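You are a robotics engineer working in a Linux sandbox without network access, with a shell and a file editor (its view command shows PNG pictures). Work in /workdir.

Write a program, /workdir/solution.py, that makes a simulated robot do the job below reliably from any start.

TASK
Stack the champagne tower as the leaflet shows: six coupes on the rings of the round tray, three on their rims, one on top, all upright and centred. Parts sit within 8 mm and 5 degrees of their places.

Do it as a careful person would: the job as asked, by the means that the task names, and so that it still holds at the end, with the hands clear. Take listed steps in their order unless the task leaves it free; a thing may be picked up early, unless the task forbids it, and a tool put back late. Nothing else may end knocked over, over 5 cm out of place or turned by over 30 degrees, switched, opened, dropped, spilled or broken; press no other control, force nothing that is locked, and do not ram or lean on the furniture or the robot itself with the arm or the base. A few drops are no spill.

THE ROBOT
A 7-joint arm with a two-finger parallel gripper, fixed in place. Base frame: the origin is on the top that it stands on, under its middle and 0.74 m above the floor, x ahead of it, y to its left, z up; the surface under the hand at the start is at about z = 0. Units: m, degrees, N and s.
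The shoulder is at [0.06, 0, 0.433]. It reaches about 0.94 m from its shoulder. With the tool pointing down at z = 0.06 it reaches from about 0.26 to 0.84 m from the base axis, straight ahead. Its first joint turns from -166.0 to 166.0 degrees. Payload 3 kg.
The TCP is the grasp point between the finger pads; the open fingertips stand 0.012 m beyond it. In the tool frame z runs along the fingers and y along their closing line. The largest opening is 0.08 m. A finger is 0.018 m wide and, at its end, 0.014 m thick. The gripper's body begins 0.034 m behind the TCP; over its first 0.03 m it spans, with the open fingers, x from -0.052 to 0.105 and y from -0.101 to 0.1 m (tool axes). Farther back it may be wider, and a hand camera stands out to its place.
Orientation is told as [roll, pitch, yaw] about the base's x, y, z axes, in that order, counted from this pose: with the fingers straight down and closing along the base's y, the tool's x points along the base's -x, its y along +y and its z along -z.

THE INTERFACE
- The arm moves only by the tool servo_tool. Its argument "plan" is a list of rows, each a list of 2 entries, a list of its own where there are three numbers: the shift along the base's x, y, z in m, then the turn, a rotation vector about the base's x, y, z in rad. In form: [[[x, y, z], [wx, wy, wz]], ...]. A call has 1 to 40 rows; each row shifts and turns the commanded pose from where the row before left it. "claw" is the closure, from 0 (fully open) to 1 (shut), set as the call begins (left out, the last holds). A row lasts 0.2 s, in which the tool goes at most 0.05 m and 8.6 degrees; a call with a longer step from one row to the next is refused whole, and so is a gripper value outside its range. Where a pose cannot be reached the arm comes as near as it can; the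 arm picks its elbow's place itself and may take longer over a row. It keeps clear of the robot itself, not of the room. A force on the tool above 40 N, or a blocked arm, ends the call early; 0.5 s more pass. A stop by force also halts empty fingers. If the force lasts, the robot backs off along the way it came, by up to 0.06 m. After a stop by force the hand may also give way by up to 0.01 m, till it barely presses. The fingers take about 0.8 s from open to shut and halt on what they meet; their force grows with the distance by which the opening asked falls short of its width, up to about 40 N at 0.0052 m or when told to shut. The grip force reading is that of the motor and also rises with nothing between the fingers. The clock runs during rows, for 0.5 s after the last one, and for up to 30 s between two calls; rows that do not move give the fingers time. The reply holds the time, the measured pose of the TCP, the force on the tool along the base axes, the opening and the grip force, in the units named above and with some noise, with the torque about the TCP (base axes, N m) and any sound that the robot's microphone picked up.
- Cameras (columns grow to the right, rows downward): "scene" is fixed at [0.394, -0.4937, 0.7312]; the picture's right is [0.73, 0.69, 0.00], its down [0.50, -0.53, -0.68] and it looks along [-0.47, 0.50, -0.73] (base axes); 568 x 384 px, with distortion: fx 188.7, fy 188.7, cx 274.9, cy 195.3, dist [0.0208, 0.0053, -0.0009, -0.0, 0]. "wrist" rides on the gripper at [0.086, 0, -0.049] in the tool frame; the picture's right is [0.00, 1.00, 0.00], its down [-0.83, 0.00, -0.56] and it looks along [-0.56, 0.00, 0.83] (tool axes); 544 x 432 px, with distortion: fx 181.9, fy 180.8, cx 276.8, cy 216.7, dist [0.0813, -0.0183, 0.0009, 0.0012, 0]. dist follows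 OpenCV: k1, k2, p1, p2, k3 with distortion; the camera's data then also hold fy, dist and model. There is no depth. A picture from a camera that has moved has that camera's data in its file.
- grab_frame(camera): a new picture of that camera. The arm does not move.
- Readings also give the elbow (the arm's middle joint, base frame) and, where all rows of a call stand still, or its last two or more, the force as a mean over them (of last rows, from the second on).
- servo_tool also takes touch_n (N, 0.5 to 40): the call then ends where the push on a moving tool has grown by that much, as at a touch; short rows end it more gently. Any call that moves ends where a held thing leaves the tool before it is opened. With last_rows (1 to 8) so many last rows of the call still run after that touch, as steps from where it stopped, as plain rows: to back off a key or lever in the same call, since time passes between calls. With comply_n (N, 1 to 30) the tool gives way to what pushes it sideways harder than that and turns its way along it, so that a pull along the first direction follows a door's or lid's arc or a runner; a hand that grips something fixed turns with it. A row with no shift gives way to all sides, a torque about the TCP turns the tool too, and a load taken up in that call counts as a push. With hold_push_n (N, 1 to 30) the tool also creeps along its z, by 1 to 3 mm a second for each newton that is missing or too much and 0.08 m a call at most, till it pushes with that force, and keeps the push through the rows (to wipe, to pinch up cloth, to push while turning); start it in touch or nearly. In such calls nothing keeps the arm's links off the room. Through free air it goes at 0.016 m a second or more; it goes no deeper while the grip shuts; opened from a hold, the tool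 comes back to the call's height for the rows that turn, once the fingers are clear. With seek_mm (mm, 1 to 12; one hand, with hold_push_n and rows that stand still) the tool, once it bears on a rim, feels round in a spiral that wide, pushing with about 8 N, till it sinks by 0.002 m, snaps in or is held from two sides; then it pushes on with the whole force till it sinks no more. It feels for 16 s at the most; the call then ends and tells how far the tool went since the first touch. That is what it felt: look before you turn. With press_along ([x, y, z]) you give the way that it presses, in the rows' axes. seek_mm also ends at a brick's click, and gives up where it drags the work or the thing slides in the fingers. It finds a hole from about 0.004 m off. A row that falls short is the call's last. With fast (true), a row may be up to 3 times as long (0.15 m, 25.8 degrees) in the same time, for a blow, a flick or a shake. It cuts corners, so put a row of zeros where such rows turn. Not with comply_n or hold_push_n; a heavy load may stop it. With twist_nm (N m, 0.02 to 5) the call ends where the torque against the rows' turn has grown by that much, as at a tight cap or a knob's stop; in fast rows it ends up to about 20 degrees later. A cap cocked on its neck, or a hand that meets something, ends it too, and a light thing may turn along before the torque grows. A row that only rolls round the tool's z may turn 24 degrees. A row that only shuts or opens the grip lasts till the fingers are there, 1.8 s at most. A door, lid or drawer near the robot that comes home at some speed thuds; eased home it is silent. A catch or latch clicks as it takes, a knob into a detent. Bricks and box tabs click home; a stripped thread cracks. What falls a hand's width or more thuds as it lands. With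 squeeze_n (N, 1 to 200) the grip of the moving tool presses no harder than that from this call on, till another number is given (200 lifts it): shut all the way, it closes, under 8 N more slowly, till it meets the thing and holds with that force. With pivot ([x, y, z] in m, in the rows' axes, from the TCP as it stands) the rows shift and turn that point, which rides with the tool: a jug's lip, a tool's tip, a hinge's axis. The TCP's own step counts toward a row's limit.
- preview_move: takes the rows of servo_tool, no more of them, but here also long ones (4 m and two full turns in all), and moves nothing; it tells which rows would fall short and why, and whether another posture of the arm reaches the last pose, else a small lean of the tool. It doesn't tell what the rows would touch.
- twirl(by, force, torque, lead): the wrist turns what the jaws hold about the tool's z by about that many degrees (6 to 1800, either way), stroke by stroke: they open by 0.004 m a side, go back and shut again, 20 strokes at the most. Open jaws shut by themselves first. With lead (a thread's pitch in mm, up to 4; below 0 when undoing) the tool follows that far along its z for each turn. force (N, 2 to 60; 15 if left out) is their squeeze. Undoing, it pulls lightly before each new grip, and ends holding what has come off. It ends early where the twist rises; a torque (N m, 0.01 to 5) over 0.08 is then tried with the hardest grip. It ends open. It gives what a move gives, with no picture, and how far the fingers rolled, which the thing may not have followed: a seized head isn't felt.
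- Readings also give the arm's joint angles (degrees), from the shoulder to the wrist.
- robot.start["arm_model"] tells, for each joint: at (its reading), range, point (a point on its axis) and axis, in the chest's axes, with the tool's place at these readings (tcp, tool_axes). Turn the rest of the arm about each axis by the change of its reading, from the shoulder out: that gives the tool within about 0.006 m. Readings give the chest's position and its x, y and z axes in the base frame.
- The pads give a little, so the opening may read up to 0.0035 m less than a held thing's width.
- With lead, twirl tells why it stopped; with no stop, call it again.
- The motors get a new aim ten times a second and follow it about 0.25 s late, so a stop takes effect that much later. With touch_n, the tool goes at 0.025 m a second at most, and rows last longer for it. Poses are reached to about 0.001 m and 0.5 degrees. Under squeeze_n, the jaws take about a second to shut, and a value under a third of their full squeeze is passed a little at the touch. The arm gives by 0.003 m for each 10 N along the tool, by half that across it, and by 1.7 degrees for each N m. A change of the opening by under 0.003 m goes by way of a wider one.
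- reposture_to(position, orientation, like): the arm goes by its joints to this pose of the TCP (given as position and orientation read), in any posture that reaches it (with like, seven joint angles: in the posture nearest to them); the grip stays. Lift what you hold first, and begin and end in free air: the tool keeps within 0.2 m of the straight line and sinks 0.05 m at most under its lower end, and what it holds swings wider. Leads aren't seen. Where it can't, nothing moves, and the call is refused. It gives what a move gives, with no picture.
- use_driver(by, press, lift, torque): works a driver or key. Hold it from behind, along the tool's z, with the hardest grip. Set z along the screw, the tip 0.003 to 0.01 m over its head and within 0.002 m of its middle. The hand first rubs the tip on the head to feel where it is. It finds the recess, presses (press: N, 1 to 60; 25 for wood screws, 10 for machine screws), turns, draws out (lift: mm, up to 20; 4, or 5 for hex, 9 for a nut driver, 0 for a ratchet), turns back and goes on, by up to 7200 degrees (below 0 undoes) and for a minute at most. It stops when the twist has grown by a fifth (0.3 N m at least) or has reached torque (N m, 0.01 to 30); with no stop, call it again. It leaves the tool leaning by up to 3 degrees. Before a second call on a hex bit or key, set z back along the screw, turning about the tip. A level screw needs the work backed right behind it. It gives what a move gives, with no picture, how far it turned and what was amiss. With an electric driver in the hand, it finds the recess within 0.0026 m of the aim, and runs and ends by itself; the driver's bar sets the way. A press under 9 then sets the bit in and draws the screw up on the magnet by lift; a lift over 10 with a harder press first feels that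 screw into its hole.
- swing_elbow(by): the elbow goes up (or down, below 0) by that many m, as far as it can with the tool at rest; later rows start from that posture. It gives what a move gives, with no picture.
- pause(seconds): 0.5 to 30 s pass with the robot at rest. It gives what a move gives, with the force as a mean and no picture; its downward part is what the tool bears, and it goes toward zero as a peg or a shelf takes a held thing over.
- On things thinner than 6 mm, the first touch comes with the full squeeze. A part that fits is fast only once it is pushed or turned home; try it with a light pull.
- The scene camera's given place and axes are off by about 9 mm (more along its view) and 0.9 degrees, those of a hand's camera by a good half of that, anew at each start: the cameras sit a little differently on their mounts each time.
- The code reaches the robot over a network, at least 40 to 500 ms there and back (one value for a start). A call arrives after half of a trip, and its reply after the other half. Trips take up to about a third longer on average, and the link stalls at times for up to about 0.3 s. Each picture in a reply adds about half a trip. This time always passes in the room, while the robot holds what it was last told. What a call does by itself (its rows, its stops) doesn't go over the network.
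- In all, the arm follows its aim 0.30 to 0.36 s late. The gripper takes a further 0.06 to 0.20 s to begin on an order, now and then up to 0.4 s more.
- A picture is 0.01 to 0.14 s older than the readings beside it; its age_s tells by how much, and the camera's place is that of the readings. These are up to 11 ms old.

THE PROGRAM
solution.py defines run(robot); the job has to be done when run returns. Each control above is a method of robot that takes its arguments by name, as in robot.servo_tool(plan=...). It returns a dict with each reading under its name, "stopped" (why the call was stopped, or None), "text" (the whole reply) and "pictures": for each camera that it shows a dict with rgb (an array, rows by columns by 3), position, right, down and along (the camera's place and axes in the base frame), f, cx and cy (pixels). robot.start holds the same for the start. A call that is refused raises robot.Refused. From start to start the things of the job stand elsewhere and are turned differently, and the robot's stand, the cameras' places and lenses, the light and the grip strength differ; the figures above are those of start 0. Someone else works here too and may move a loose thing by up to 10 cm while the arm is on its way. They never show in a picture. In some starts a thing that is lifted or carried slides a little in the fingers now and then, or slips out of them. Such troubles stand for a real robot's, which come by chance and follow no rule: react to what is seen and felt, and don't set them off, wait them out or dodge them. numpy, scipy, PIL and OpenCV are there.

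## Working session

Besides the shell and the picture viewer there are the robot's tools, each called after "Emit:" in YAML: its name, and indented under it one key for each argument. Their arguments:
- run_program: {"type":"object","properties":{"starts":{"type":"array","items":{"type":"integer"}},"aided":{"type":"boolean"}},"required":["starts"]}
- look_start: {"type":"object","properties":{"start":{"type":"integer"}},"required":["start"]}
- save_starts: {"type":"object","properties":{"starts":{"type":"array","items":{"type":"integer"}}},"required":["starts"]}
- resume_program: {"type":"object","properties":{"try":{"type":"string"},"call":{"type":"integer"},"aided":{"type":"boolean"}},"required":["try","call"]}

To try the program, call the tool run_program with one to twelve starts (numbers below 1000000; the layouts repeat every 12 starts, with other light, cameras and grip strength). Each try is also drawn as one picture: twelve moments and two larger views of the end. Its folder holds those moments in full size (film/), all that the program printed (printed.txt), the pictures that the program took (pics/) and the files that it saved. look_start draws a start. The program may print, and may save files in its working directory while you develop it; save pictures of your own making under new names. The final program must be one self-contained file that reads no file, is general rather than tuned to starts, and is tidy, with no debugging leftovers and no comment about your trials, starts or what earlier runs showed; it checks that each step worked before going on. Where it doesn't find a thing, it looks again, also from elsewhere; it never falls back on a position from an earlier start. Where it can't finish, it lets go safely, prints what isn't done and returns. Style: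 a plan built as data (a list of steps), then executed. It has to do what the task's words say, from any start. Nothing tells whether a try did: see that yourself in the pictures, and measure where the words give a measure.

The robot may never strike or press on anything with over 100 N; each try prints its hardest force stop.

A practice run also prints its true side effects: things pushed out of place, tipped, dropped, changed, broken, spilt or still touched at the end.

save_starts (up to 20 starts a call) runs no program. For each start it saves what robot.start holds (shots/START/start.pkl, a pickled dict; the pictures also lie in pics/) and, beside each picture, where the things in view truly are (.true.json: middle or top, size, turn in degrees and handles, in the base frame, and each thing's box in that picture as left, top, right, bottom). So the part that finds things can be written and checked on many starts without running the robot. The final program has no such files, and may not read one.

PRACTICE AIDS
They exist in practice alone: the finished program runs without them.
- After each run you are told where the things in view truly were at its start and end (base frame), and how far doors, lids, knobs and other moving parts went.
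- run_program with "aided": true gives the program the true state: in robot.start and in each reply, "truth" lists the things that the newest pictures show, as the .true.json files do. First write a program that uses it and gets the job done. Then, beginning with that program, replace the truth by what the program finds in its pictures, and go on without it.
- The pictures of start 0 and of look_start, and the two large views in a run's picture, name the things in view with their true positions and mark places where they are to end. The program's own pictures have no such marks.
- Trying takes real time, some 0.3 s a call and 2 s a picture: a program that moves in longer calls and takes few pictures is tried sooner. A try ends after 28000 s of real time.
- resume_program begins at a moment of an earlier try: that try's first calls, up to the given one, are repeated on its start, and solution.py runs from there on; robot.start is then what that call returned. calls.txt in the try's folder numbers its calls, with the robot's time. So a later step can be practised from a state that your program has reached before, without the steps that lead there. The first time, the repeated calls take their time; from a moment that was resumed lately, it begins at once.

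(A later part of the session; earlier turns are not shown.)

```bash
cd /workdir/dev; cat p1.py p3.py
```

```text
"""Stacks a champagne tower: six coupes on the tray's rings, three on their rims, one on top.

A coupe is as wide as the open jaws, so it is pinched by the wall of its bowl. The hand camera
finds the tray by its rings and the coupes by their gold rim and gold foot. It also measures how a
coupe hangs in the fingers before it is set down, and where it stands afterwards.
"""
import copy
from collections import namedtuple
from contextlib import suppress

import cv2
import numpy as np
from scipy import ndimage
from scipy.interpolate import interp1d
from scipy.optimize import least_squares
from scipy.spatial.transform import Rotation, Slerp

UP = np.array([0.0, 0.0, 1.0])
RANDOM = np.random.default_rng(0)   # varies lookouts and grips, so that a new attempt differs

# The coupe and the tray (m, degrees). A coupe's place is the middle of its foot's underside.
COUPE_HEIGHT = 0.090
COUPE_RADIUS = 0.041
FOOT_RADIUS = 0.031
WALL_RADIUS = 0.039
WALL_SLANT = 10.0
RIM_BAND = (0.0875, 0.0392)         # height and radius of the gold band at the rim
FOOT_BAND = (0.0014, 0.0301)        # the same at the foot
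TRAY_RADIUS = 0.148
TRAY_EDGE = 0.016
TRAY_FLOOR = 0.005
RING_RADIUS = 0.0336
RING_PITCH = 0.084
SLOTS = [(tier, index) for tier, count in enumerate((6, 3, 1)) for index in range(count)]
TOLERANCE = 0.005                   # a coupe farther from its mark is set again

# The leaflet is an easel: its width, its height, its depth, and how far its top lies back.
LEAFLET_WIDTH, LEAFLET_HEIGHT, LEAFLET_DEPTH, LEAFLET_SETBACK = 0.42, 0.265, 0.195, 0.134

# The robot: its shoulder, its links, and the plate and column that it stands on.
SHOULDER = np.array([0.06, 0.0, 0.433])
UPPER_ARM, FOREARM, WRIST_OFFSET, HAND_LENGTH = 0.327, 0.393, 0.088, 0.207
PLATE = (np.array([-0.25, -0.125, 0.0]), np.array([0.143, 0.216, 0.1]))
COLUMN_RADIUS = 0.075
FINGERS_DOWN = np.diag([-1.0, 1.0, -1.0])
AJAR, SHUT = 0.72, 1.0              # closures of the jaws


Coupe = namedtuple("Coupe", "foot axis")        # in the base frame, or in the tool's if it is held
Pose = namedtuple("Pose", "position axes")


class Setback(Exception):
    """A step did not turn out as it should; the job may go on after a new look."""


def unit(vector):
    return vector / np.linalg.norm(vector, axis=-1, keepdims=True)


def heading(degrees):
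    """The level unit vector at this bearing."""
    angle = np.radians(degrees)
    return np.stack([np.cos(angle), np.sin(angle), np.zeros_like(angle)], axis=-1)


def bearing(vector):
    return np.degrees(np.arctan2(vector[..., 1], vector[..., 0]))


def wrap(degrees):
    return (degrees + 180.0) % 360.0 - 180.0


def turn(vector):
    """The matrix of a rotation vector (rad)."""
    return Rotation.from_rotvec(vector).as_matrix()


def apart(a, b):
    """The distance between two places, seen from above."""
    return np.linalg.norm((np.asarray(a) - np.asarray(b))[..., :2], axis=-1)


def lying(foot, direction):
    """A coupe on its side, with its foot on this spot and its bowl at this bearing from there."""
    rise = (COUPE_RADIUS - FOOT_RADIUS) / COUPE_HEIGHT
    return Coupe(foot + FOOT_RADIUS * UP, unit(heading(direction) + rise * UP))


def tower_places(tray):
    """The places of the three tiers, for a tray given as x, y and the bearing of a corner ring."""
    middle = np.array([tray[0], tray[1], TRAY_FLOOR])
    corners = heading(tray[2] + np.array([0.0, 120.0, 240.0])) * RING_PITCH / np.sqrt(3)
    return [middle + np.vstack([2 * corners, -corners]),
            middle + corners + COUPE_HEIGHT * UP,
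            middle + [2 * COUPE_HEIGHT * UP]]


# -------------------------------------------------------------------------------------- planning

Grip = namedtuple("Grip", "held way_out cost")  # the coupe, and the way off it, in the tool's frame
Transfer = namedtuple("Transfer", "source target grip pick_axes put_axes")

HOVER = 0.045                       # the hand looks at a coupe from this far off its grip
LIFT = 0.03
OVER_RIMS = 0.025                   # a carried foot passes this far over what is under it
LOOKOUT_HEIGHT = 0.38


def hand_outline():
    """Points on the fingers, the body, the camera and the wrist, in the tool's frame."""
    def block(xs, ys, zs):
        return np.stack(np.meshgrid(xs, ys, zs), axis=-1).reshape(-1, 3)

    across = np.linspace(-0.1, 0.1, 9)
    wrist = 0.055 * heading(np.arange(0.0, 360.0, 45.0))
    return np.vstack([block([-0.009, 0.009], [-0.026, -0.011, 0.011, 0.026], [0.012]),
                      block([-0.011, 0.011], [-0.034, 0.034], [-0.015]),
                      block([-0.03, 0.03], across, [-0.034, -0.1]),
                      block([-0.052], across, [-0.045]),
                      block([0.067, 0.105], [-0.022, 0.022], [-0.034, -0.07]),
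                      *(wrist - depth * UP for depth in (0.14, 0.2, 0.27, 0.33))])


HAND = hand_outline()


def outline(poses, held=None):
    """For each of one or more poses, points on the hand and on the coupe that it holds."""
    points = [HAND]
    if held is not None:
        points += [ring_points(Ring(None, held.foot + height * held.axis, held.axis, radius), 10)
                   for height, radius in ((0.0, FOOT_RADIUS), (0.065, 0.037), (COUPE_HEIGHT, COUPE_RADIUS))]
    return poses.position[..., None, :] + np.einsum("...ij,kj->...ki", poses.axes, np.vstack(points))


def raised(pose, height):
    return Pose(pose.position + height * UP, pose.axes)


def drawn_out(pose, grip, distance):
    return Pose(pose.position + pose.axes @ grip.way_out * distance, pose.axes)


def held_in(pose, coupe):
    return Coupe((coupe.foot - pose.position) @ pose.axes, coupe.axis @ pose.axes)


def hanging(pose, held):
    return Coupe(pose.position + pose.axes @ held.foot, pose.axes @ held.axis)


def holding_pose(coupe, held, axes):
    """The tool's pose, as near to these axes as can be, that brings the held coupe to this place."""
    axes = Rotation.align_vectors([coupe.axis], [axes @ held.axis])[0].as_matrix() @ axes
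    return Pose(coupe.foot - axes @ held.foot, axes)


def poses_round(coupe, held):
    """All such poses round the coupe's axis in which the fingers point more or less down."""
    turns = turn(np.radians(np.arange(0.0, 360.0, 7.5))[:, None] * coupe.axis)
    axes = turns @ holding_pose(coupe, held, FINGERS_DOWN).axes
    axes = axes[axes[:, 2, 2] < -0.5]
    return Pose(coupe.foot - axes @ held.foot, axes)


def bite(held):
    """Where the fingers have a held coupe: how far over its foot, and how far from its axis."""
    return np.array([-held.foot @ held.axis, np.linalg.norm(np.cross(held.foot, held.axis))])


def pinch_at(edge, inward, closing, lean):
    """A grip over an edge of an upright coupe at the origin, leaning along that edge (degrees)."""
    cos, sin = np.cos(np.radians(lean)), np.sin(np.radians(lean))
    fingers = cos * inward + sin * np.cross(closing, inward)
    depth = 0.0165 - 0.012 * cos - 0.009 * abs(sin)
    pose = Pose(edge + depth * inward, np.stack([np.cross(closing, fingers), closing, fingers], axis=-1))
    return Grip(held_in(pose, Coupe(np.zeros(3), UP)), -inward @ pose.axes, (lean / 25.0) ** 2)


def wall_grips(leans):
    slant = turn(np.radians([0.0, WALL_SLANT, 0.0]))
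    rim = np.array([WALL_RADIUS, 0.0, COUPE_HEIGHT])
    return [pinch_at(rim, -slant[:, 2], side * slant[:, 0], lean) for side in (1, -1) for lean in leans]


UPRIGHT_GRIPS = wall_grips((0.0, 12.0, 22.0, 32.0))
RIGHTING_GRIPS = [grip._replace(cost=0.0) for grip in wall_grips((-30.0, -37.0, -44.0))]
FOOT_GRIPS = [pinch_at(np.array([FOOT_RADIUS, 0.0, 0.002]), -heading(0.0), side * UP, 0.0)._replace(cost=4.0)
              for side in (1, -1)]


def to_polar(pose):
    """Distance from the base, bearing, height, roll, pitch, and the yaw against the bearing."""
    offset = pose.position - SHOULDER
    roll, pitch, yaw = Rotation.from_matrix(pose.axes @ FINGERS_DOWN).as_euler("xyz", degrees=True).T
    twist = wrap(yaw - bearing(offset) - 45.0) + 45.0
    return np.stack([apart(offset, 0), bearing(offset), pose.position[..., 2], roll, pitch, twist], axis=-1)


def from_polar(polar):
    distance, angle, height, roll, pitch, twist = np.asarray(polar, float).T
    position = SHOULDER * [1, 1, 0] + distance[..., None] * heading(angle) + height[..., None] * UP
    angles = np.stack([roll, pitch, twist + angle], axis=-1)
    return Pose(position, Rotation.from_euler("xyz", angles, degrees=True).as_matrix() @ FINGERS_DOWN)


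def beyond(value, limit, scale):
    """A cost that grows from 0 at the limit to 1 one scale past it."""
    return np.maximum((value - limit) / scale, 0.0) ** 2


def strain(poses):
    """The cost of poses that bring the arm's joints near their ends."""
    fingers = poses.axes[..., 2]
    flange = poses.position - HAND_LENGTH * fingers - SHOULDER
    out = unit(flange * [1, 1, 0])
    offset = unit(out - (out * fingers).sum(axis=-1, keepdims=True) * fingers)
    wrist = flange - WRIST_OFFSET * offset
    ahead = (wrist * out).sum(axis=-1)
    span = np.hypot(np.maximum(ahead, 0), wrist[..., 2])
    at_wrist = np.arccos(np.clip((span**2 + FOREARM**2 - UPPER_ARM**2) / (2 * span * FOREARM), -1, 1))
    bend = np.degrees(np.arctan2(ahead, -wrist[..., 2]) - at_wrist
                      - np.arcsin((fingers * out).sum(axis=-1))) + 12.0
    twist = to_polar(poses)[..., 5]
    return (beyond(span, 0.245, -0.02) + beyond(span, 0.67, 0.025) + beyond(bend, 6.0, -11.0)
            + beyond(twist, -85.0, -15.0) + beyond(twist, 175.0, 15.0) + (twist / 180.0) ** 2)


class Table:
    """What is known to stand round the robot."""

    WAYS = heading(np.arange(0.0, 360.0, 15.0))

    def __init__(self):
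        self.tray = self.leaflet = None
        self.feet, self.fallen, self.ever_seen = [], [], []

    def update(self, views):
        self.feet = count_coupes(views, self.tray, self.feet)
        self.fallen = find_fallen(views, self.tray, self.feet) if len(self.feet) < len(SLOTS) else []
        self.ever_seen += self.feet

    def add(self, coupe):
        if coupe.axis[2] > 0.7:
            self.feet.append(coupe.foot)
        else:
            self.fallen.append(coupe)

    def remove(self, coupe):
        self.feet = [foot for foot in self.feet if foot is not coupe.foot]
        self.fallen = [other for other in self.fallen if other is not coupe]

    def obstacles(self, but=None):
        """The feet of the coupes; a fallen one counts as two that stand at its ends."""
        ends = [(coupe.foot + length * coupe.axis) * [1, 1, 0]
                for coupe in self.fallen if coupe.foot is not but for length in (0.01, 0.08)]
        return [foot for foot in self.feet if foot is not but] + ends

    def mark(self, slot):
        return tower_places(self.tray)[slot[0]][slot[1]]

    def place(self, slot):
        """Where a coupe is set: a hair outside its mark, as the rims all but touch."""
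        mark = self.mark(slot)
        return mark + (0.015, 0.03, 0.0)[slot[0]] * np.append(mark[:2] - self.tray[:2], 0.0)

    def covered(self, foot):
        return any(apart(foot, other) < 2 * COUPE_RADIUS and other[2] > foot[2] + 0.05 for other in self.feet)

    def settled(self, foot, slot):
        """Whether a coupe stands well enough on a mark; one that bears others is left if it may be."""
        return np.linalg.norm(foot - self.mark(slot)) < (1.6 if self.covered(foot) else 1.0) * TOLERANCE

    def open_slots(self):
        """The marks without a coupe: tier by tier, those with a coupe in the way first, then the nearest."""
        slots = [slot for slot in SLOTS if not any(self.settled(foot, slot) for foot in self.feet)]
        return sorted(slots, key=lambda slot: (slot[0], not self.in_the_way(slot), apart(self.mark(slot), SHOULDER)))

    def spare(self):
        return [foot for foot in self.feet if not any(self.settled(foot, slot) for slot in SLOTS)]

    def in_the_way(self, slot):
        return [foot for foot in self.spare() if np.linalg.norm(foot - self.mark(slot)) < 2 * COUPE_RADIUS]

    def clearance(self, points, obstacles):
        """How far points lie from the table, the coupes, the tray, the leaflet and the robot's stand."""
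        height = points[..., 2]
        gaps = [height, np.maximum(PLATE[0] - points, points - PLATE[1]).max(axis=-1),
                apart(points, SHOULDER) - COLUMN_RADIUS]
        gaps += [np.maximum(apart(points, foot) - COUPE_RADIUS, height - foot[2] - COUPE_HEIGHT)
                 for foot in obstacles]
        if self.tray is not None:
            gaps.append(np.maximum(apart(points[..., :2], self.tray[:2]) - TRAY_RADIUS, height - TRAY_EDGE))
        if self.leaflet is not None:
            edge, into = self.leaflet
            depth = (points - edge) @ into
            beside = np.abs((points - edge) @ np.cross(UP, into)) - LEAFLET_WIDTH / 2
            before = 0.9 * (height * LEAFLET_SETBACK / LEAFLET_HEIGHT - depth)
            gaps.append(np.max([beside, before, height - LEAFLET_HEIGHT], axis=0) - 0.012)
            gaps.append(LEAFLET_DEPTH - depth)
        return np.min(gaps, axis=0)

    def overhang(self, points):
        """How far points reach out of the area of the job; other things and walls stand beyond it."""
        if self.tray is None:
            return np.zeros(points.shape[:-1])
        tray = self.WAYS[:, :2] @ self.tray[:2]
        extents = np.max([self.WAYS @ foot + COUPE_RADIUS for foot in self.ever_seen] + [tray + TRAY_RADIUS], axis=0)
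        low, high = extents + 0.04, np.max([extents + 0.01, tray + 0.33, self.WAYS @ SHOULDER + 0.3], axis=0)
        return (points @ self.WAYS.T - np.where(points[..., 2:] < 0.21, low, high)).max(axis=-1)

    def crowding(self, poses, obstacles, held=None):
        """The cost of poses in which the hand or its coupe comes near things or strays outside."""
        points = outline(poses, held)
        gap = self.clearance(points, obstacles).min(axis=1)
        return (beyond(gap, 0.014, -0.005) + beyond(gap, 0.04, -0.04)
                + beyond(self.overhang(points).max(axis=1), 0.0, 0.02))

    def easiest(self, coupe, grip, but, count):
        """The cost and the tool's axes of the easiest ways to have a coupe here, and to rise from there."""
        poses = poses_round(coupe, grip.held)
        lift = HOVER if coupe.foot[2] > 2 * COUPE_HEIGHT else COUPE_HEIGHT + OVER_RIMS
        crowding = [self.crowding(way, self.obstacles(but)) for way in (poses, drawn_out(poses, grip, HOVER))]
        costs = np.maximum(*crowding) + np.maximum(strain(poses), strain(raised(poses, lift)))
        return [(costs[index], poses.axes[index]) for index in np.argsort(costs)[:count]]

    def pairings(self, sources, targets, grips, but):
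        """Ways to bring any of the sources to any of the targets, each with its cost."""
        options = []
        for grip in grips:
            picks = [(cost + 3.0 * apart(source.foot[:2], self.tray[:2]), source, axes)
                     for source in sources for cost, axes in self.easiest(source, grip, source.foot, 2)]
            puts = [(cost, target, axes) for target in targets for cost, axes in self.easiest(target, grip, but, 3)]
            options += [(grip.cost + pick_cost + put_cost, Transfer(source, target, grip, pick_axes, put_axes))
                        for pick_cost, source, pick_axes in picks for put_cost, target, put_axes in puts]
        return options

    def transfers(self, slot):
        """Ways to fill a slot; a coupe that is in its way goes first."""
        place = self.place(slot)
        blocking = min(self.in_the_way(slot), key=lambda foot: apart(foot, place), default=None)
        feet = self.spare() if blocking is None else [blocking]
        sources = [Coupe(foot, UP) for foot in feet if not self.covered(foot)]
        return self.pairings(sources, [Coupe(place, UP)], UPRIGHT_GRIPS, blocking)

    def rescues(self, fallen):
        """Ways to stand a fallen coupe up on a free spot, or else to lay it where that can be done."""
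        def free(foot):
            rim = foot * [1, 1, 0] + 0.07 * UP
            return (self.clearance(rim, self.obstacles(fallen.foot)) > 0.058) & (self.overhang(rim) < -0.065)

        def handy(coupe):
            return (free(coupe.foot) and free(coupe.foot + COUPE_HEIGHT * coupe.axis)
                    and any(cost < 1.5 for grip in RIGHTING_GRIPS for cost, _ in self.easiest(coupe, grip, fallen.foot, 1)))

        spots = RANDOM.permutation(Grid(self.tray, 0.5, 0.04).at(0.0).reshape(-1, 3))
        spots = spots[free(spots)][:24]
        laid = [lying(spot - COUPE_HEIGHT / 2 * heading(angle), angle)
                for spot in spots for angle in RANDOM.uniform(0.0, 60.0) + np.arange(0.0, 360.0, 60.0)]
        options = (self.pairings([fallen], [Coupe(spot, UP) for spot in spots], RIGHTING_GRIPS, fallen.foot)
                   + self.pairings([fallen], list(filter(handy, laid)), FOOT_GRIPS, fallen.foot))
        return [(cost, transfer) for cost, transfer in options if cost - transfer.grip.cost < 6.0]

    def route(self, start, end, held=None, but=None):
        """Poses that lead round the base from start to over end, and down to it.

        A coupe is carried low for as long as the way is clear; the empty hand rises first.
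        """
        first, last = to_polar(start), to_polar(end)
        shares = np.linspace(0.0, 1.0, 25)
        lowest = max(first[2], last[2])
        levels = [lowest] + [level for level in (0.208, 0.25, 0.3, 0.34, 0.39) if level > lowest]
        obstacles, options = self.obstacles(but), []

        def costs(polar):
            poses = from_polar(polar)
            effort = strain(poses)
            return self.crowding(poses, obstacles, held) + np.maximum(effort - effort[[0, -1]].max(), 0)

        for bulge in (0.0, 0.05, -0.05, 0.11, -0.12, -0.2):
            low = first + shares[:, None] * (last - first)
            low[:, 0] += bulge * np.sin(np.pi * shares)
            low[:, 2] = first[2]
            before = np.maximum.accumulate(costs(low) * (shares > 0)) if held else np.where(shares > 0, np.inf, 0)
            for level in levels:
                high = low + (level - first[2]) * np.eye(6)[2]
                after = np.maximum.accumulate(costs(high)[::-1])[::-1]
                total = np.maximum(before, after) + 20.0 * (level - first[2]) * (1 - 0.7 * shares) + 5.0 * abs(bulge)
                rise = total.argmin()
                options.append((total[rise], np.vstack([low[:rise + 1], high[rise:]])))
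        polar = min(options, key=lambda option: option[0])[1]
        gaps = self.clearance(outline(from_polar(polar), held), obstacles).min(axis=1)
        if gaps.min() < min(gaps[0], 0.0):
            raise Setback("there is no clear way")
        return [from_polar(row) for row in polar[1:]] + [end]

    def area(self):
        """Points at the height of a rim, wherever a coupe may stand round the tray."""
        points = Grid(self.tray, 0.5, 0.08).at(COUPE_HEIGHT).reshape(-1, 3)
        return points[(apart(points[:, :2], self.tray[:2]) < 0.5) & (self.clearance(points, []) > 0.03)]

    def high_poses(self):
        """Poses high over the table that keep well off the walls."""
        middle = bearing(np.append(self.tray[:2], 0.0) - SHOULDER) + RANDOM.uniform(-6.0, 6.0)
        polar = np.stack(np.meshgrid(np.linspace(0.33, 0.65, 5), middle + np.arange(-60.0, 61.0, 12.0),
                                     LOOKOUT_HEIGHT, 0.0, (0.0, 12.0, 24.0), np.arange(-60.0, 61.0, 30.0)),
                         axis=-1).reshape(-1, 6)
        poses = from_polar(polar)
        return from_polar(polar[self.crowding(poses, self.feet) + strain(poses) < 0.6])

    def room(self, poses):
        """How much room there is round the hand in these poses."""
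        points = outline(poses)
        return np.minimum(self.clearance(points, self.obstacles()), 0.05 - self.overhang(points)).min(axis=-1)

    def open_air(self):
        poses = self.high_poses()
        best = self.room(poses).argmax()
        return Pose(poses.position[best], poses.axes[best])

    def lookouts(self, lens, targets, count):
        """High poses from which the hand camera shows the targets from several sides."""
        poses = self.high_poses()
        free = np.ones(len(poses.position), bool)
        shown = lens.shows(np.einsum("nki,nij->nkj", targets - poses.position[:, None], poses.axes))
        cameras = poses.position + poses.axes @ lens.position
        wanted, chosen = np.ones(len(targets)), []
        while len(chosen) < count and free.any():
            best = np.argmax(np.where(free, shown @ wanted, -1.0))
            wanted *= 0.25 ** shown[best]
            free &= apart(cameras, cameras[best]) > 0.1
            chosen.append(Pose(poses.position[best], poses.axes[best]))
        return sorted(chosen, key=lambda pose: bearing(pose.position - SHOULDER))


def over_tray(tray):
    """Lookouts that keep the hand close over the tray, turned so that the camera's mount shows."""
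    offset = np.append(tray[:2], 0.0) - SHOULDER
    out = unit(offset * [1, 1, 0])
    poses = []
    for ahead, aside, pitch, twist in ((-0.15, 0.0, 0, 0), (0.02, 0.14, 18, -50), (0.08, 0.0, 24, 0),
                                       (0.02, -0.14, 18, 50), (-0.05, 0.0, 12, 90)):
        spot = offset + ahead * out + aside * np.cross(UP, out)
        poses.append(from_polar([np.clip(apart(spot, 0), 0.3, 0.66), bearing(spot), LOOKOUT_HEIGHT, 0.0, pitch, twist]))
    return poses
```

```bash
cd /workdir/dev; cat p4.py p5.py devtail.py
```

```text
# ---------------------------------------------------------------------------------------- moving

STILL = [[0.0, 0.0, 0.0], [0.0, 0.0, 0.0]]


def change(start, end):
    return end.position - start.position, Rotation.from_matrix(end.axes @ start.axes.T).as_rotvec()


def rows_through(poses, step):
    """Rows of even speed through the poses, with a rest wherever the way turns sharply."""
    changes = [change(a, b) for a, b in zip(poses, poses[1:])]
    legs, last = [[poses[0]]], None
    for pose, (shift, _) in zip(poses[1:], changes):
        if np.linalg.norm(shift) > 0.002:
            if last is not None and unit(shift) @ last < 0.5:
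                legs.append([legs[-1][-1]])
            last = unit(shift)
        legs[-1].append(pose)
    rows = []
    for leg in legs:
        lengths = [max(np.linalg.norm(shift) / step, np.degrees(np.linalg.norm(twist)) / 7.0, 1e-6)
                   for shift, twist in map(change, leg, leg[1:])]
        knots = np.cumsum([0.0] + lengths)
        times = np.linspace(0.0, knots[-1], int(np.ceil(knots[-1])) + 1)
        positions = interp1d(knots, [pose.position for pose in leg], axis=0)(times)
        turns = Slerp(knots, Rotation.from_matrix([pose.axes for pose in leg]))(times)
        twists = (turns[1:] * turns[:-1].inv()).as_rotvec()
        rows += np.stack([np.diff(positions, axis=0), twists], axis=1).tolist() + [STILL]
    return rows


class Arm:
    """The robot's controls, in terms of poses."""

    def __init__(self, robot):
        self.robot, self.reading = robot, robot.start
        self.aim = self.pose
        self.lens = View(robot.start["pictures"]["wrist"]).riding(self.pose)

    @property
    def pose(self):
        axes = Rotation.from_euler("xyz", self.reading["orientation"], degrees=True).as_matrix()
        return Pose(np.array(self.reading["position"], float), axes @ FINGERS_DOWN)

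    @property
    def gripping(self):
        return 0.0012 < self.reading["width"] < 0.010

    @property
    def wound_up(self):
        """Whether the upper arm or the forearm is turned far about itself."""
        joints = self.reading["joint angles"]
        return abs(joints[2]) > 50.0 or abs(joints[4]) > 90.0

    def reaches(self, poses):
        rows = [[part.tolist() for part in change(a, b)] for a, b in zip([self.aim] + poses, poses)]
        try:
            return "would fall short" not in self.robot.preview_move(plan=rows)["text"]
        except self.robot.Refused:
            return False

    def try_move(self, poses, step=0.04, **options):
        """Goes through the poses. Gives why the arm stopped on the way, or None."""
        rows = rows_through([self.aim] + poses, step)
        for first in range(0, len(rows), 40):
            self.reading = self.robot.servo_tool(plan=rows[first:first + 40], **options)
            if self.reading["stopped"]:
                self.aim = self.pose
                return self.reading["stopped"]
        shift, twist = change(self.pose, poses[-1])
        if np.linalg.norm(shift) > 0.009 or np.degrees(np.linalg.norm(twist)) > 3.0:
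            self.aim = self.pose
            return "the arm fell short"
        self.aim = poses[-1]
        return None

    def move(self, poses, step=0.04, **options):
        reason = self.try_move(poses, step, **options)
        if reason:
            raise Setback(reason)

    def trim(self, pose, within=0.0008):
        """Takes out the small error that a move leaves."""
        for _ in range(3):
            self.aim = self.pose
            if np.linalg.norm(pose.position - self.aim.position) < within:
                break
            self.move([pose], 0.004)
        self.aim = self.pose

    def raise_elbow(self):
        """Undoes the sideways drift of the elbow that moves round the base leave behind."""
        if abs(self.reading["joint angles"][2]) > 22.0:
            self.reading = self.robot.swing_elbow(by=0.3)
            self.aim = self.pose

    def reposture(self, pose):
        """Goes to a pose by the joints, into the posture with the elbow up and the forearm straight."""
        _, angle, _, roll, pitch, twist = to_polar(pose).tolist()
        self.reading = self.robot.reposture_to(position=pose.position.tolist(), orientation=[roll, pitch, wrap(twist + angle)],
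                                               like=[angle, -10.0, 0.0, 135.0, 0.0, 55.0, -twist])
        self.aim = self.pose
        note("unwind", self.reading["joint angles"], self.reading["position"], self.reading["stopped"])

    def jaws(self, closure):
        self.reading = self.robot.servo_tool(plan=[STILL] * 6, claw=closure)

    def view(self, camera="wrist"):
        return View(self.robot.grab_frame(camera=camera)["pictures"][camera])



# --------------------------------------------------------------------------------------- the job

SLID = 0.005        # a coupe that has slid farther than this is put back and gripped anew
PATIENCE = 8        # so many rounds may pass without a further coupe on its mark


class Job:
    """The steps of the job, and what is known between them."""

    def __init__(self, robot):
        self.arm, self.table = Arm(robot), Table()
        self.mount = None           # the error of the hand camera's mount
        self.transfer = None        # the move of a coupe that is under way
        self.held = None            # how that coupe hangs in the fingers
        self.fewest_open = len(SLOTS)
        self.idle_rounds = 0

    # Looking round

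    def view(self):
        view = self.arm.view()
        return view if self.mount is None else view.mounted(self.mount)

    def unwind(self):
        """Brings an arm that has wound itself up back to its plain posture, in the open air."""
        if self.arm.wound_up:
            pose = self.table.open_air()
            self.arm.try_move(self.table.route(self.arm.aim, pose))
            note("room", self.table.room(self.arm.pose), self.arm.reading["joint angles"])
            if self.table.room(self.arm.pose) > 0.06:
                with suppress(self.arm.robot.Refused):
                    self.arm.reposture(pose)

    def look_from(self, poses):
        views = []
        for pose in poses:
            self.arm.move(self.table.route(self.arm.aim, pose))
            self.arm.raise_elbow()
            views.append(self.view())
        return views

    def look_at(self, targets):
        self.unwind()
        return self.look_from(self.table.lookouts(self.arm.lens, targets, 4))

    def search_tray(self):
        """The tray's rough place, from the scene camera or else from a sweep of the hand camera."""
        tray, score = spot_tray(self.arm.view("scene"), np.array([0.3, 0.0]), 0.75)
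        for angle in (0.0, -45.0, 45.0, -90.0, 90.0):
            if score > 0.38:
                break
            view, = self.look_from([from_polar([0.3, angle, LOOKOUT_HEIGHT, 0.0, 0.0, 0.0])])
            tray, score = spot_tray(view, SHOULDER + 0.45 * heading(angle), 0.35)
        note("search", tray, score)
        if score <= 0.38:
            raise Setback("the tray is not to be seen")
        return tray

    def find_tray(self):
        """Finds the tray by its rings, from them how the hand camera sits, and the leaflet."""
        self.mount = None
        views = self.look_from(over_tray(self.search_tray()))
        tray, score = spot_tray(views[2], views[2].position, 0.3)
        tray, mount, shares = calibrate(views, tray)
        note("tray", tray, mount, shares, score)
        if np.median(shares) < 0.4:
            raise Setback("the tray's rings do not show")
        views = [view.mounted(mount) for view in views]
        self.table.leaflet = spot_leaflet(views, tray)
        note("leaflet", self.table.leaflet)
        if self.table.leaflet is None:
            raise Setback("the leaflet is not to be seen")
        self.mount, self.table.tray = mount, tray
        return views

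    def survey(self):
        """Finds the tray and the coupes, and looks from elsewhere as long as some are missing."""
        table = self.table
        if self.mount is not None:
            marks = [table.mark(slot) for slot in (SLOTS[:3] + SLOTS[-1:])]
            views = self.look_at(np.array(table.obstacles() + marks) + COUPE_HEIGHT * UP)
            table.update(views)
        if self.mount is None or (len(table.spare()) > len(table.feet) - 3 and not tray_stays(views, table.tray)):
            views = self.find_tray()
            table.update(views)
        for _ in range(2):
            if len(table.feet + table.fallen) < len(SLOTS):
                views += self.look_at(table.area())
                table.update(views)
        note("survey", len(table.feet), table.open_slots(), [min((1000 * (f - table.mark(s)) for f in table.feet), key=np.linalg.norm)[:2].round(1) for s in SLOTS if s not in table.open_slots()])
        if len(table.open_slots()) < self.fewest_open:
            self.fewest_open, self.idle_rounds = len(table.open_slots()), 0

    def inspect(self, slot):
        """Looks the table over again, and makes sure of every tier up to this slot's."""
        self.survey()
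        if any(tier <= slot[0] for tier, _ in self.table.open_slots()):
            raise Setback("a coupe of the tower is off its mark")

    # Moving one coupe

    def pick_pose(self, transfer):
        return holding_pose(transfer.source, transfer.grip.held, transfer.pick_axes)

    def put_pose(self):
        return holding_pose(self.transfer.target, self.held, self.transfer.put_axes)

    def in_reach(self, transfer):
        source, target, grip, _, put_axes = transfer
        pick, put = self.pick_pose(transfer), holding_pose(target, grip.held, put_axes)
        try:
            way = self.table.route(self.arm.aim, drawn_out(pick, grip, HOVER))
            carry = self.table.route(raised(pick, LIFT), raised(put, OVER_RIMS), grip.held, source.foot)
        except Setback:
            return False
        return self.arm.reaches(way[::4] + [way[-1], pick] + carry[::2] + carry[-2:] + [put, drawn_out(put, grip, HOVER)])

    def settle_on(self, options):
        """Takes up the easiest move that is in reach; after rounds without gain it tries others."""
        options.sort(key=lambda option: option[0] + RANDOM.uniform(0.0, 0.4 * self.idle_rounds))
        self.transfer = next((transfer for _, transfer in options[:40] if self.in_reach(transfer)), None)
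        if options: note("CHOOSE", *[(n, c, t.source.foot, t.target.foot, t.grip.cost, to_polar(self.pick_pose(t)), to_polar(holding_pose(t.target, t.grip.held, t.put_axes))) for n, (c, t) in enumerate(options) if t is self.transfer], len(options))
        return self.transfer is not None

    def choose(self, slot):
        self.unwind()
        if not self.settle_on(self.table.transfers(slot)):
            raise Setback("no coupe for the next place is in reach")

    def approach(self, slot):
        hover = drawn_out(self.pick_pose(self.transfer), self.transfer.grip, HOVER)
        self.arm.move(self.table.route(self.arm.aim, hover), claw=AJAR)
        self.arm.raise_elbow()

    def sight(self, slot):
        """Measures the coupe from close by, since it may have been moved meanwhile."""
        source = self.transfer.source
        coupe, shares = measure_coupe([self.view()], source, (8, 4, 2))
        note("sight", coupe, coupe.foot - source.foot, shares)
        if shares[0, 0] < 0.4:
            raise Setback("the coupe is no longer where it was")
        self.table.remove(source)
        self.transfer = self.transfer._replace(source=coupe)

    def pinch(self, slot):
        pick = self.pick_pose(self.transfer)
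        before = drawn_out(pick, self.transfer.grip, 0.024)
        self.arm.move([before], 0.012)
        self.arm.trim(before)
        self.arm.move([pick], 0.005, touch_n=3.0)
        self.arm.jaws(SHUT)
        note("pinch", self.arm.pose.position - pick.position, self.arm.reading["width"], self.arm.reading["finger_force"], self.arm.reading["ft_force"])
        if not self.arm.gripping:
            raise Setback("the fingers missed the coupe")
        self.held = held_in(self.arm.pose, self.transfer.source)

    def check_hold(self):
        """Measures how the coupe hangs now; measurements that agree are averaged."""
        if not self.arm.gripping:
            raise Setback("the coupe slipped out")
        view, pose = self.view(), self.arm.pose
        coupe, shares = measure_held(view, hanging(pose, self.held), pose)
        note("hold", coupe.foot + 0.045 * coupe.axis, "tilt", np.degrees(np.arccos(coupe.axis[2])), "slid", 1000 * (bite(held_in(pose, coupe)) - bite(self.transfer.grip.held)), "moved", 1000 * np.linalg.norm(held_in(pose, coupe).foot - self.held.foot), shares, self.arm.reading["width"])
        if shares.sum() < 0.8:
            raise Setback("the coupe does not show in the fingers")
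        held = held_in(pose, coupe)
        if np.linalg.norm(held.foot - self.held.foot) < 0.003:
            held = Coupe((held.foot + self.held.foot) / 2, unit(held.axis + self.held.axis))
        self.held = held

    def check_bite(self):
        """Makes sure that the fingers still have enough of the coupe to take it higher."""
        self.check_hold()
        if np.linalg.norm(bite(self.held) - bite(self.transfer.grip.held)) > SLID:
            raise Setback("the coupe slid in the fingers")

    def lift(self, slot):
        self.arm.move([raised(self.arm.aim, LIFT)], 0.01)
        self.check_bite()

    def way_over_target(self):
        return self.table.route(self.arm.aim, raised(self.put_pose(), OVER_RIMS), self.held)

    def carry(self, slot):
        way = self.way_over_target()[:-1]
        low = [pose for pose in way if pose.position[2] < self.arm.aim.position[2] + 0.001]
        if 0 < len(low) < len(way):
            self.arm.move(low, 0.03)
            self.check_bite()
            way = way[len(low):]
        self.arm.move(way, 0.03)
        self.check_hold()

    def lower(self, slot):
        above = raised(self.put_pose(), 0.04)
        if self.arm.aim.position[2] > above.position[2] + 0.01:
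            self.arm.move([Pose(np.append(above.position[:2], self.arm.aim.position[2]), above.axes), above], 0.005, touch_n=3.0)
            self.check_hold()
            self.arm.trim(raised(self.put_pose(), 0.04))
        self.arm.move([raised(self.put_pose(), 0.012)], 0.006, touch_n=3.0)
        self.check_hold()
        self.arm.trim(raised(self.put_pose(), 0.01))

    def set_down(self, slot):
        put = self.put_pose()
        touched = self.arm.try_move([raised(put, -0.006)], 0.001, touch_n=1.6)
        note("touch", touched and touched[:60], self.arm.pose.position - put.position, self.arm.reading["ft_force"], self.arm.reading["width"])
        if not touched or self.arm.pose.position[2] > put.position[2] + 0.006:
            self.arm.move([raised(self.arm.aim, OVER_RIMS)], 0.01)
            raise Setback("the coupe does not come to rest at the right height")

    def let_go(self, slot):
        self.arm.jaws(AJAR)
        self.held = None
        self.arm.move([drawn_out(self.arm.aim, self.transfer.grip, HOVER)], 0.01)
        self.arm.raise_elbow()

    def check_stand(self, slot):
        target, self.transfer = self.transfer.target, None
        view = self.view()
        coupe, shares = measure_coupe([view], target)
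        note("stand", target.foot, coupe.foot - target.foot, shares)
        self.table.add(coupe)
        if shares[0, 0] < 0.4 or not self.table.settled(coupe.foot, slot):
            raise Setback("the coupe does not stand on its mark")
        if slot[0] == 0 and not tray_stays([view], self.table.tray):
            raise Setback("the tray may have been moved")

    def check_rescue(self, slot):
        self.table.remove(self.transfer.source)
        self.table.add(self.transfer.target)
        self.transfer = None
        self.survey()
        if self.table.fallen:
            raise Setback("a coupe still lies on its side")

    # After a setback

    def feel_down(self):
        """Lowers the held coupe till it rests on something."""
        lowest = hanging(self.arm.aim, self.held).foot[2]
        self.arm.try_move([raised(self.arm.aim, -lowest - 0.02)], 0.001, touch_n=1.6)

    def free_hand(self, put_back=True):
        """Sets a held coupe down, as a rule where it came from, and draws the fingers out."""
        if self.transfer is None:
            return
        if self.held is not None and self.arm.gripping:
            if put_back:
                self.transfer = self.transfer._replace(target=self.transfer.source, put_axes=self.transfer.pick_axes)
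                self.arm.move(self.way_over_target(), 0.02)
                with suppress(Setback):
                    self.check_hold()
                self.arm.try_move([raised(self.put_pose(), 0.012)], 0.004, touch_n=3.0)
            self.feel_down()
        self.let_go(None)
        self.table.add(self.transfer.source)
        self.transfer = None


MOVE_COUPE = [Job.approach, Job.sight, Job.pinch, Job.lift, Job.carry, Job.lower, Job.set_down, Job.let_go]


def build_plan(slots, rescue):
    """The steps that are left: a fallen coupe comes first, and each tier is inspected before the next."""
    plan = [(step, None) for step in MOVE_COUPE + [Job.check_rescue]] if rescue else []
    for slot, following in zip(slots, slots[1:] + [None]):
        plan += [(step, slot) for step in [Job.choose] + MOVE_COUPE + [Job.check_stand]]
        if following is None or following[0] != slot[0]:
            plan.append((Job.inspect, slot))
    return plan


def run(robot):
    job = Job(robot)
    while job.idle_rounds < PATIENCE:
        try:
            job.free_hand()
            job.survey()
            rescue = job.settle_on([option for coupe in job.table.fallen for option in job.table.rescues(coupe)])
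            for step, slot in build_plan(job.table.open_slots(), rescue):
                step(job, slot)
            print("The tower stands.")
            return
        except (Setback, robot.Refused) as reason:
            note("SETBACK", reason, job.arm.reading["position"], job.arm.reading["width"])
            print("Setback:", str(reason)[:80])
            job.idle_rounds += 1
    for put_back in (True, False):
        with suppress(Setback, robot.Refused):
            job.free_hand(put_back)
    missing = SLOTS if job.table.tray is None else job.table.open_slots()
    print("Not done: no coupe stands well at these places (tier, number):", missing)


# ---- development wrapper
import re as _re
_log = None
def _fmt(x):
    if isinstance(x, np.ndarray): return np.array2string(x, precision=4 if np.abs(x).max() < 2 else 1, suppress_small=True, max_line_width=300, separator=" ").replace("\n", "")
    if isinstance(x, (float, np.floating)): return "%.4g" % x
    if isinstance(x, (tuple, list)): return "(" + " ".join(map(_fmt, x)) + ")"
    return str(x)
def note(*a):
    print("#%d" % _Proxy.calls, _re.sub(" +", " ", " ".join(map(_fmt, a))), file=_log, flush=True)
class _Proxy:
    calls = 0
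    def __init__(s, r): s.r = r; s.start = r.start; s.Refused = r.Refused; s.last = r.start; s.seen = []
    def __getattr__(s, name):
        def call(**k):
            _Proxy.calls += 1
            out = getattr(s.r, name)(**k)
            if "position" in out: s.last = out
            extra = [l for l in out["text"].split("\n") if l.split(":")[0] not in ("clock", "position", "orientation", "ft_force", "ft_torque", "width", "finger_force", "joint angles", "elbow", "chest position", "chest axes", "mean force", "taken", "every row is in reach") and not l.startswith("joints allow") and not (k.get("touch_n") and "changed by as much" in l)]
            if extra: note("  TEXT", name, " | ".join(extra)[:260], s.last["position"], s.last["width"], s.last["joint angles"])
            if name == "grab_frame":
                note("  PIC", k["camera"], "t", s.last["clock"], s.last["position"], s.last["orientation"], s.last["width"], "q", [int(q) for q in s.last["joint angles"]])
                T = [t for t in out.get("truth", []) if "coupe" in t["name"]]
                if T:
                    t = min(T, key=lambda t: np.linalg.norm(np.array(t["centre"]) + [0, 0, 0.06] - s.last["position"]))
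                    if np.linalg.norm(np.array(t["centre"]) + [0, 0, 0.06] - s.last["position"]) < 0.15: note("  TRUE", t["centre"], t["tilt"], t["foot_top_z"])
                for t in out.get("truth", []):
                    key = (t["name"], np.array(t["centre"] + [t["tilt"] / 1000]))
                    if not any(n == key[0] and np.linalg.norm(c - key[1]) < 0.0025 for n, c in s.seen):
                        s.seen.append(key)
                        if ("coupe" not in t["name"] or np.linalg.norm(np.array(t["centre"]) + [0, 0, 0.045] - s.last["position"]) > 0.07) and (s.last["clock"] > 1): note("  NEW", t["name"], t["centre"], t["tilt"])
            return out
        return call
_run = run
def run(robot):
    global _log
    _log = open("log.txt", "w"); _Proxy.calls = 0
    _run(_Proxy(robot))
    _log.close()
try:
    INJECT
except NameError:
    INJECT = None
if INJECT:
    _lift = Job.lift
    def _lift2(self, slot):
        _lift(self, slot)
        self.lifts = getattr(self, "lifts", 0) + 1
        if slot is not None and self.lifts in INJECT:
            rng = np.random.default_rng(int(abs(self.arm.aim.position[0]) * 1e4))
            a = self.arm.aim
            up = raised(a, 0.02)
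            axes = turn(np.radians(35) * heading(rng.uniform(0, 360, 8))) @ up.axes
            P = Pose(np.tile(up.position, (8, 1)), axes)
            k = np.argmin(np.maximum(self.table.crowding(P, self.table.obstacles(), self.held) + strain(P), 1.5))
            self.arm.move([up, Pose(up.position, axes[k])], 0.01)
            note("INJECT drop")
            self.arm.jaws(0.5)
            self.arm.reading = self.arm.robot.pause(seconds=2)
            self.arm.move([raised(self.arm.aim, 0.04), raised(a, 0.06)], 0.01)
            raise Setback("injected drop")
    MOVE_COUPE[MOVE_COUPE.index(_lift)] = _lift2
```

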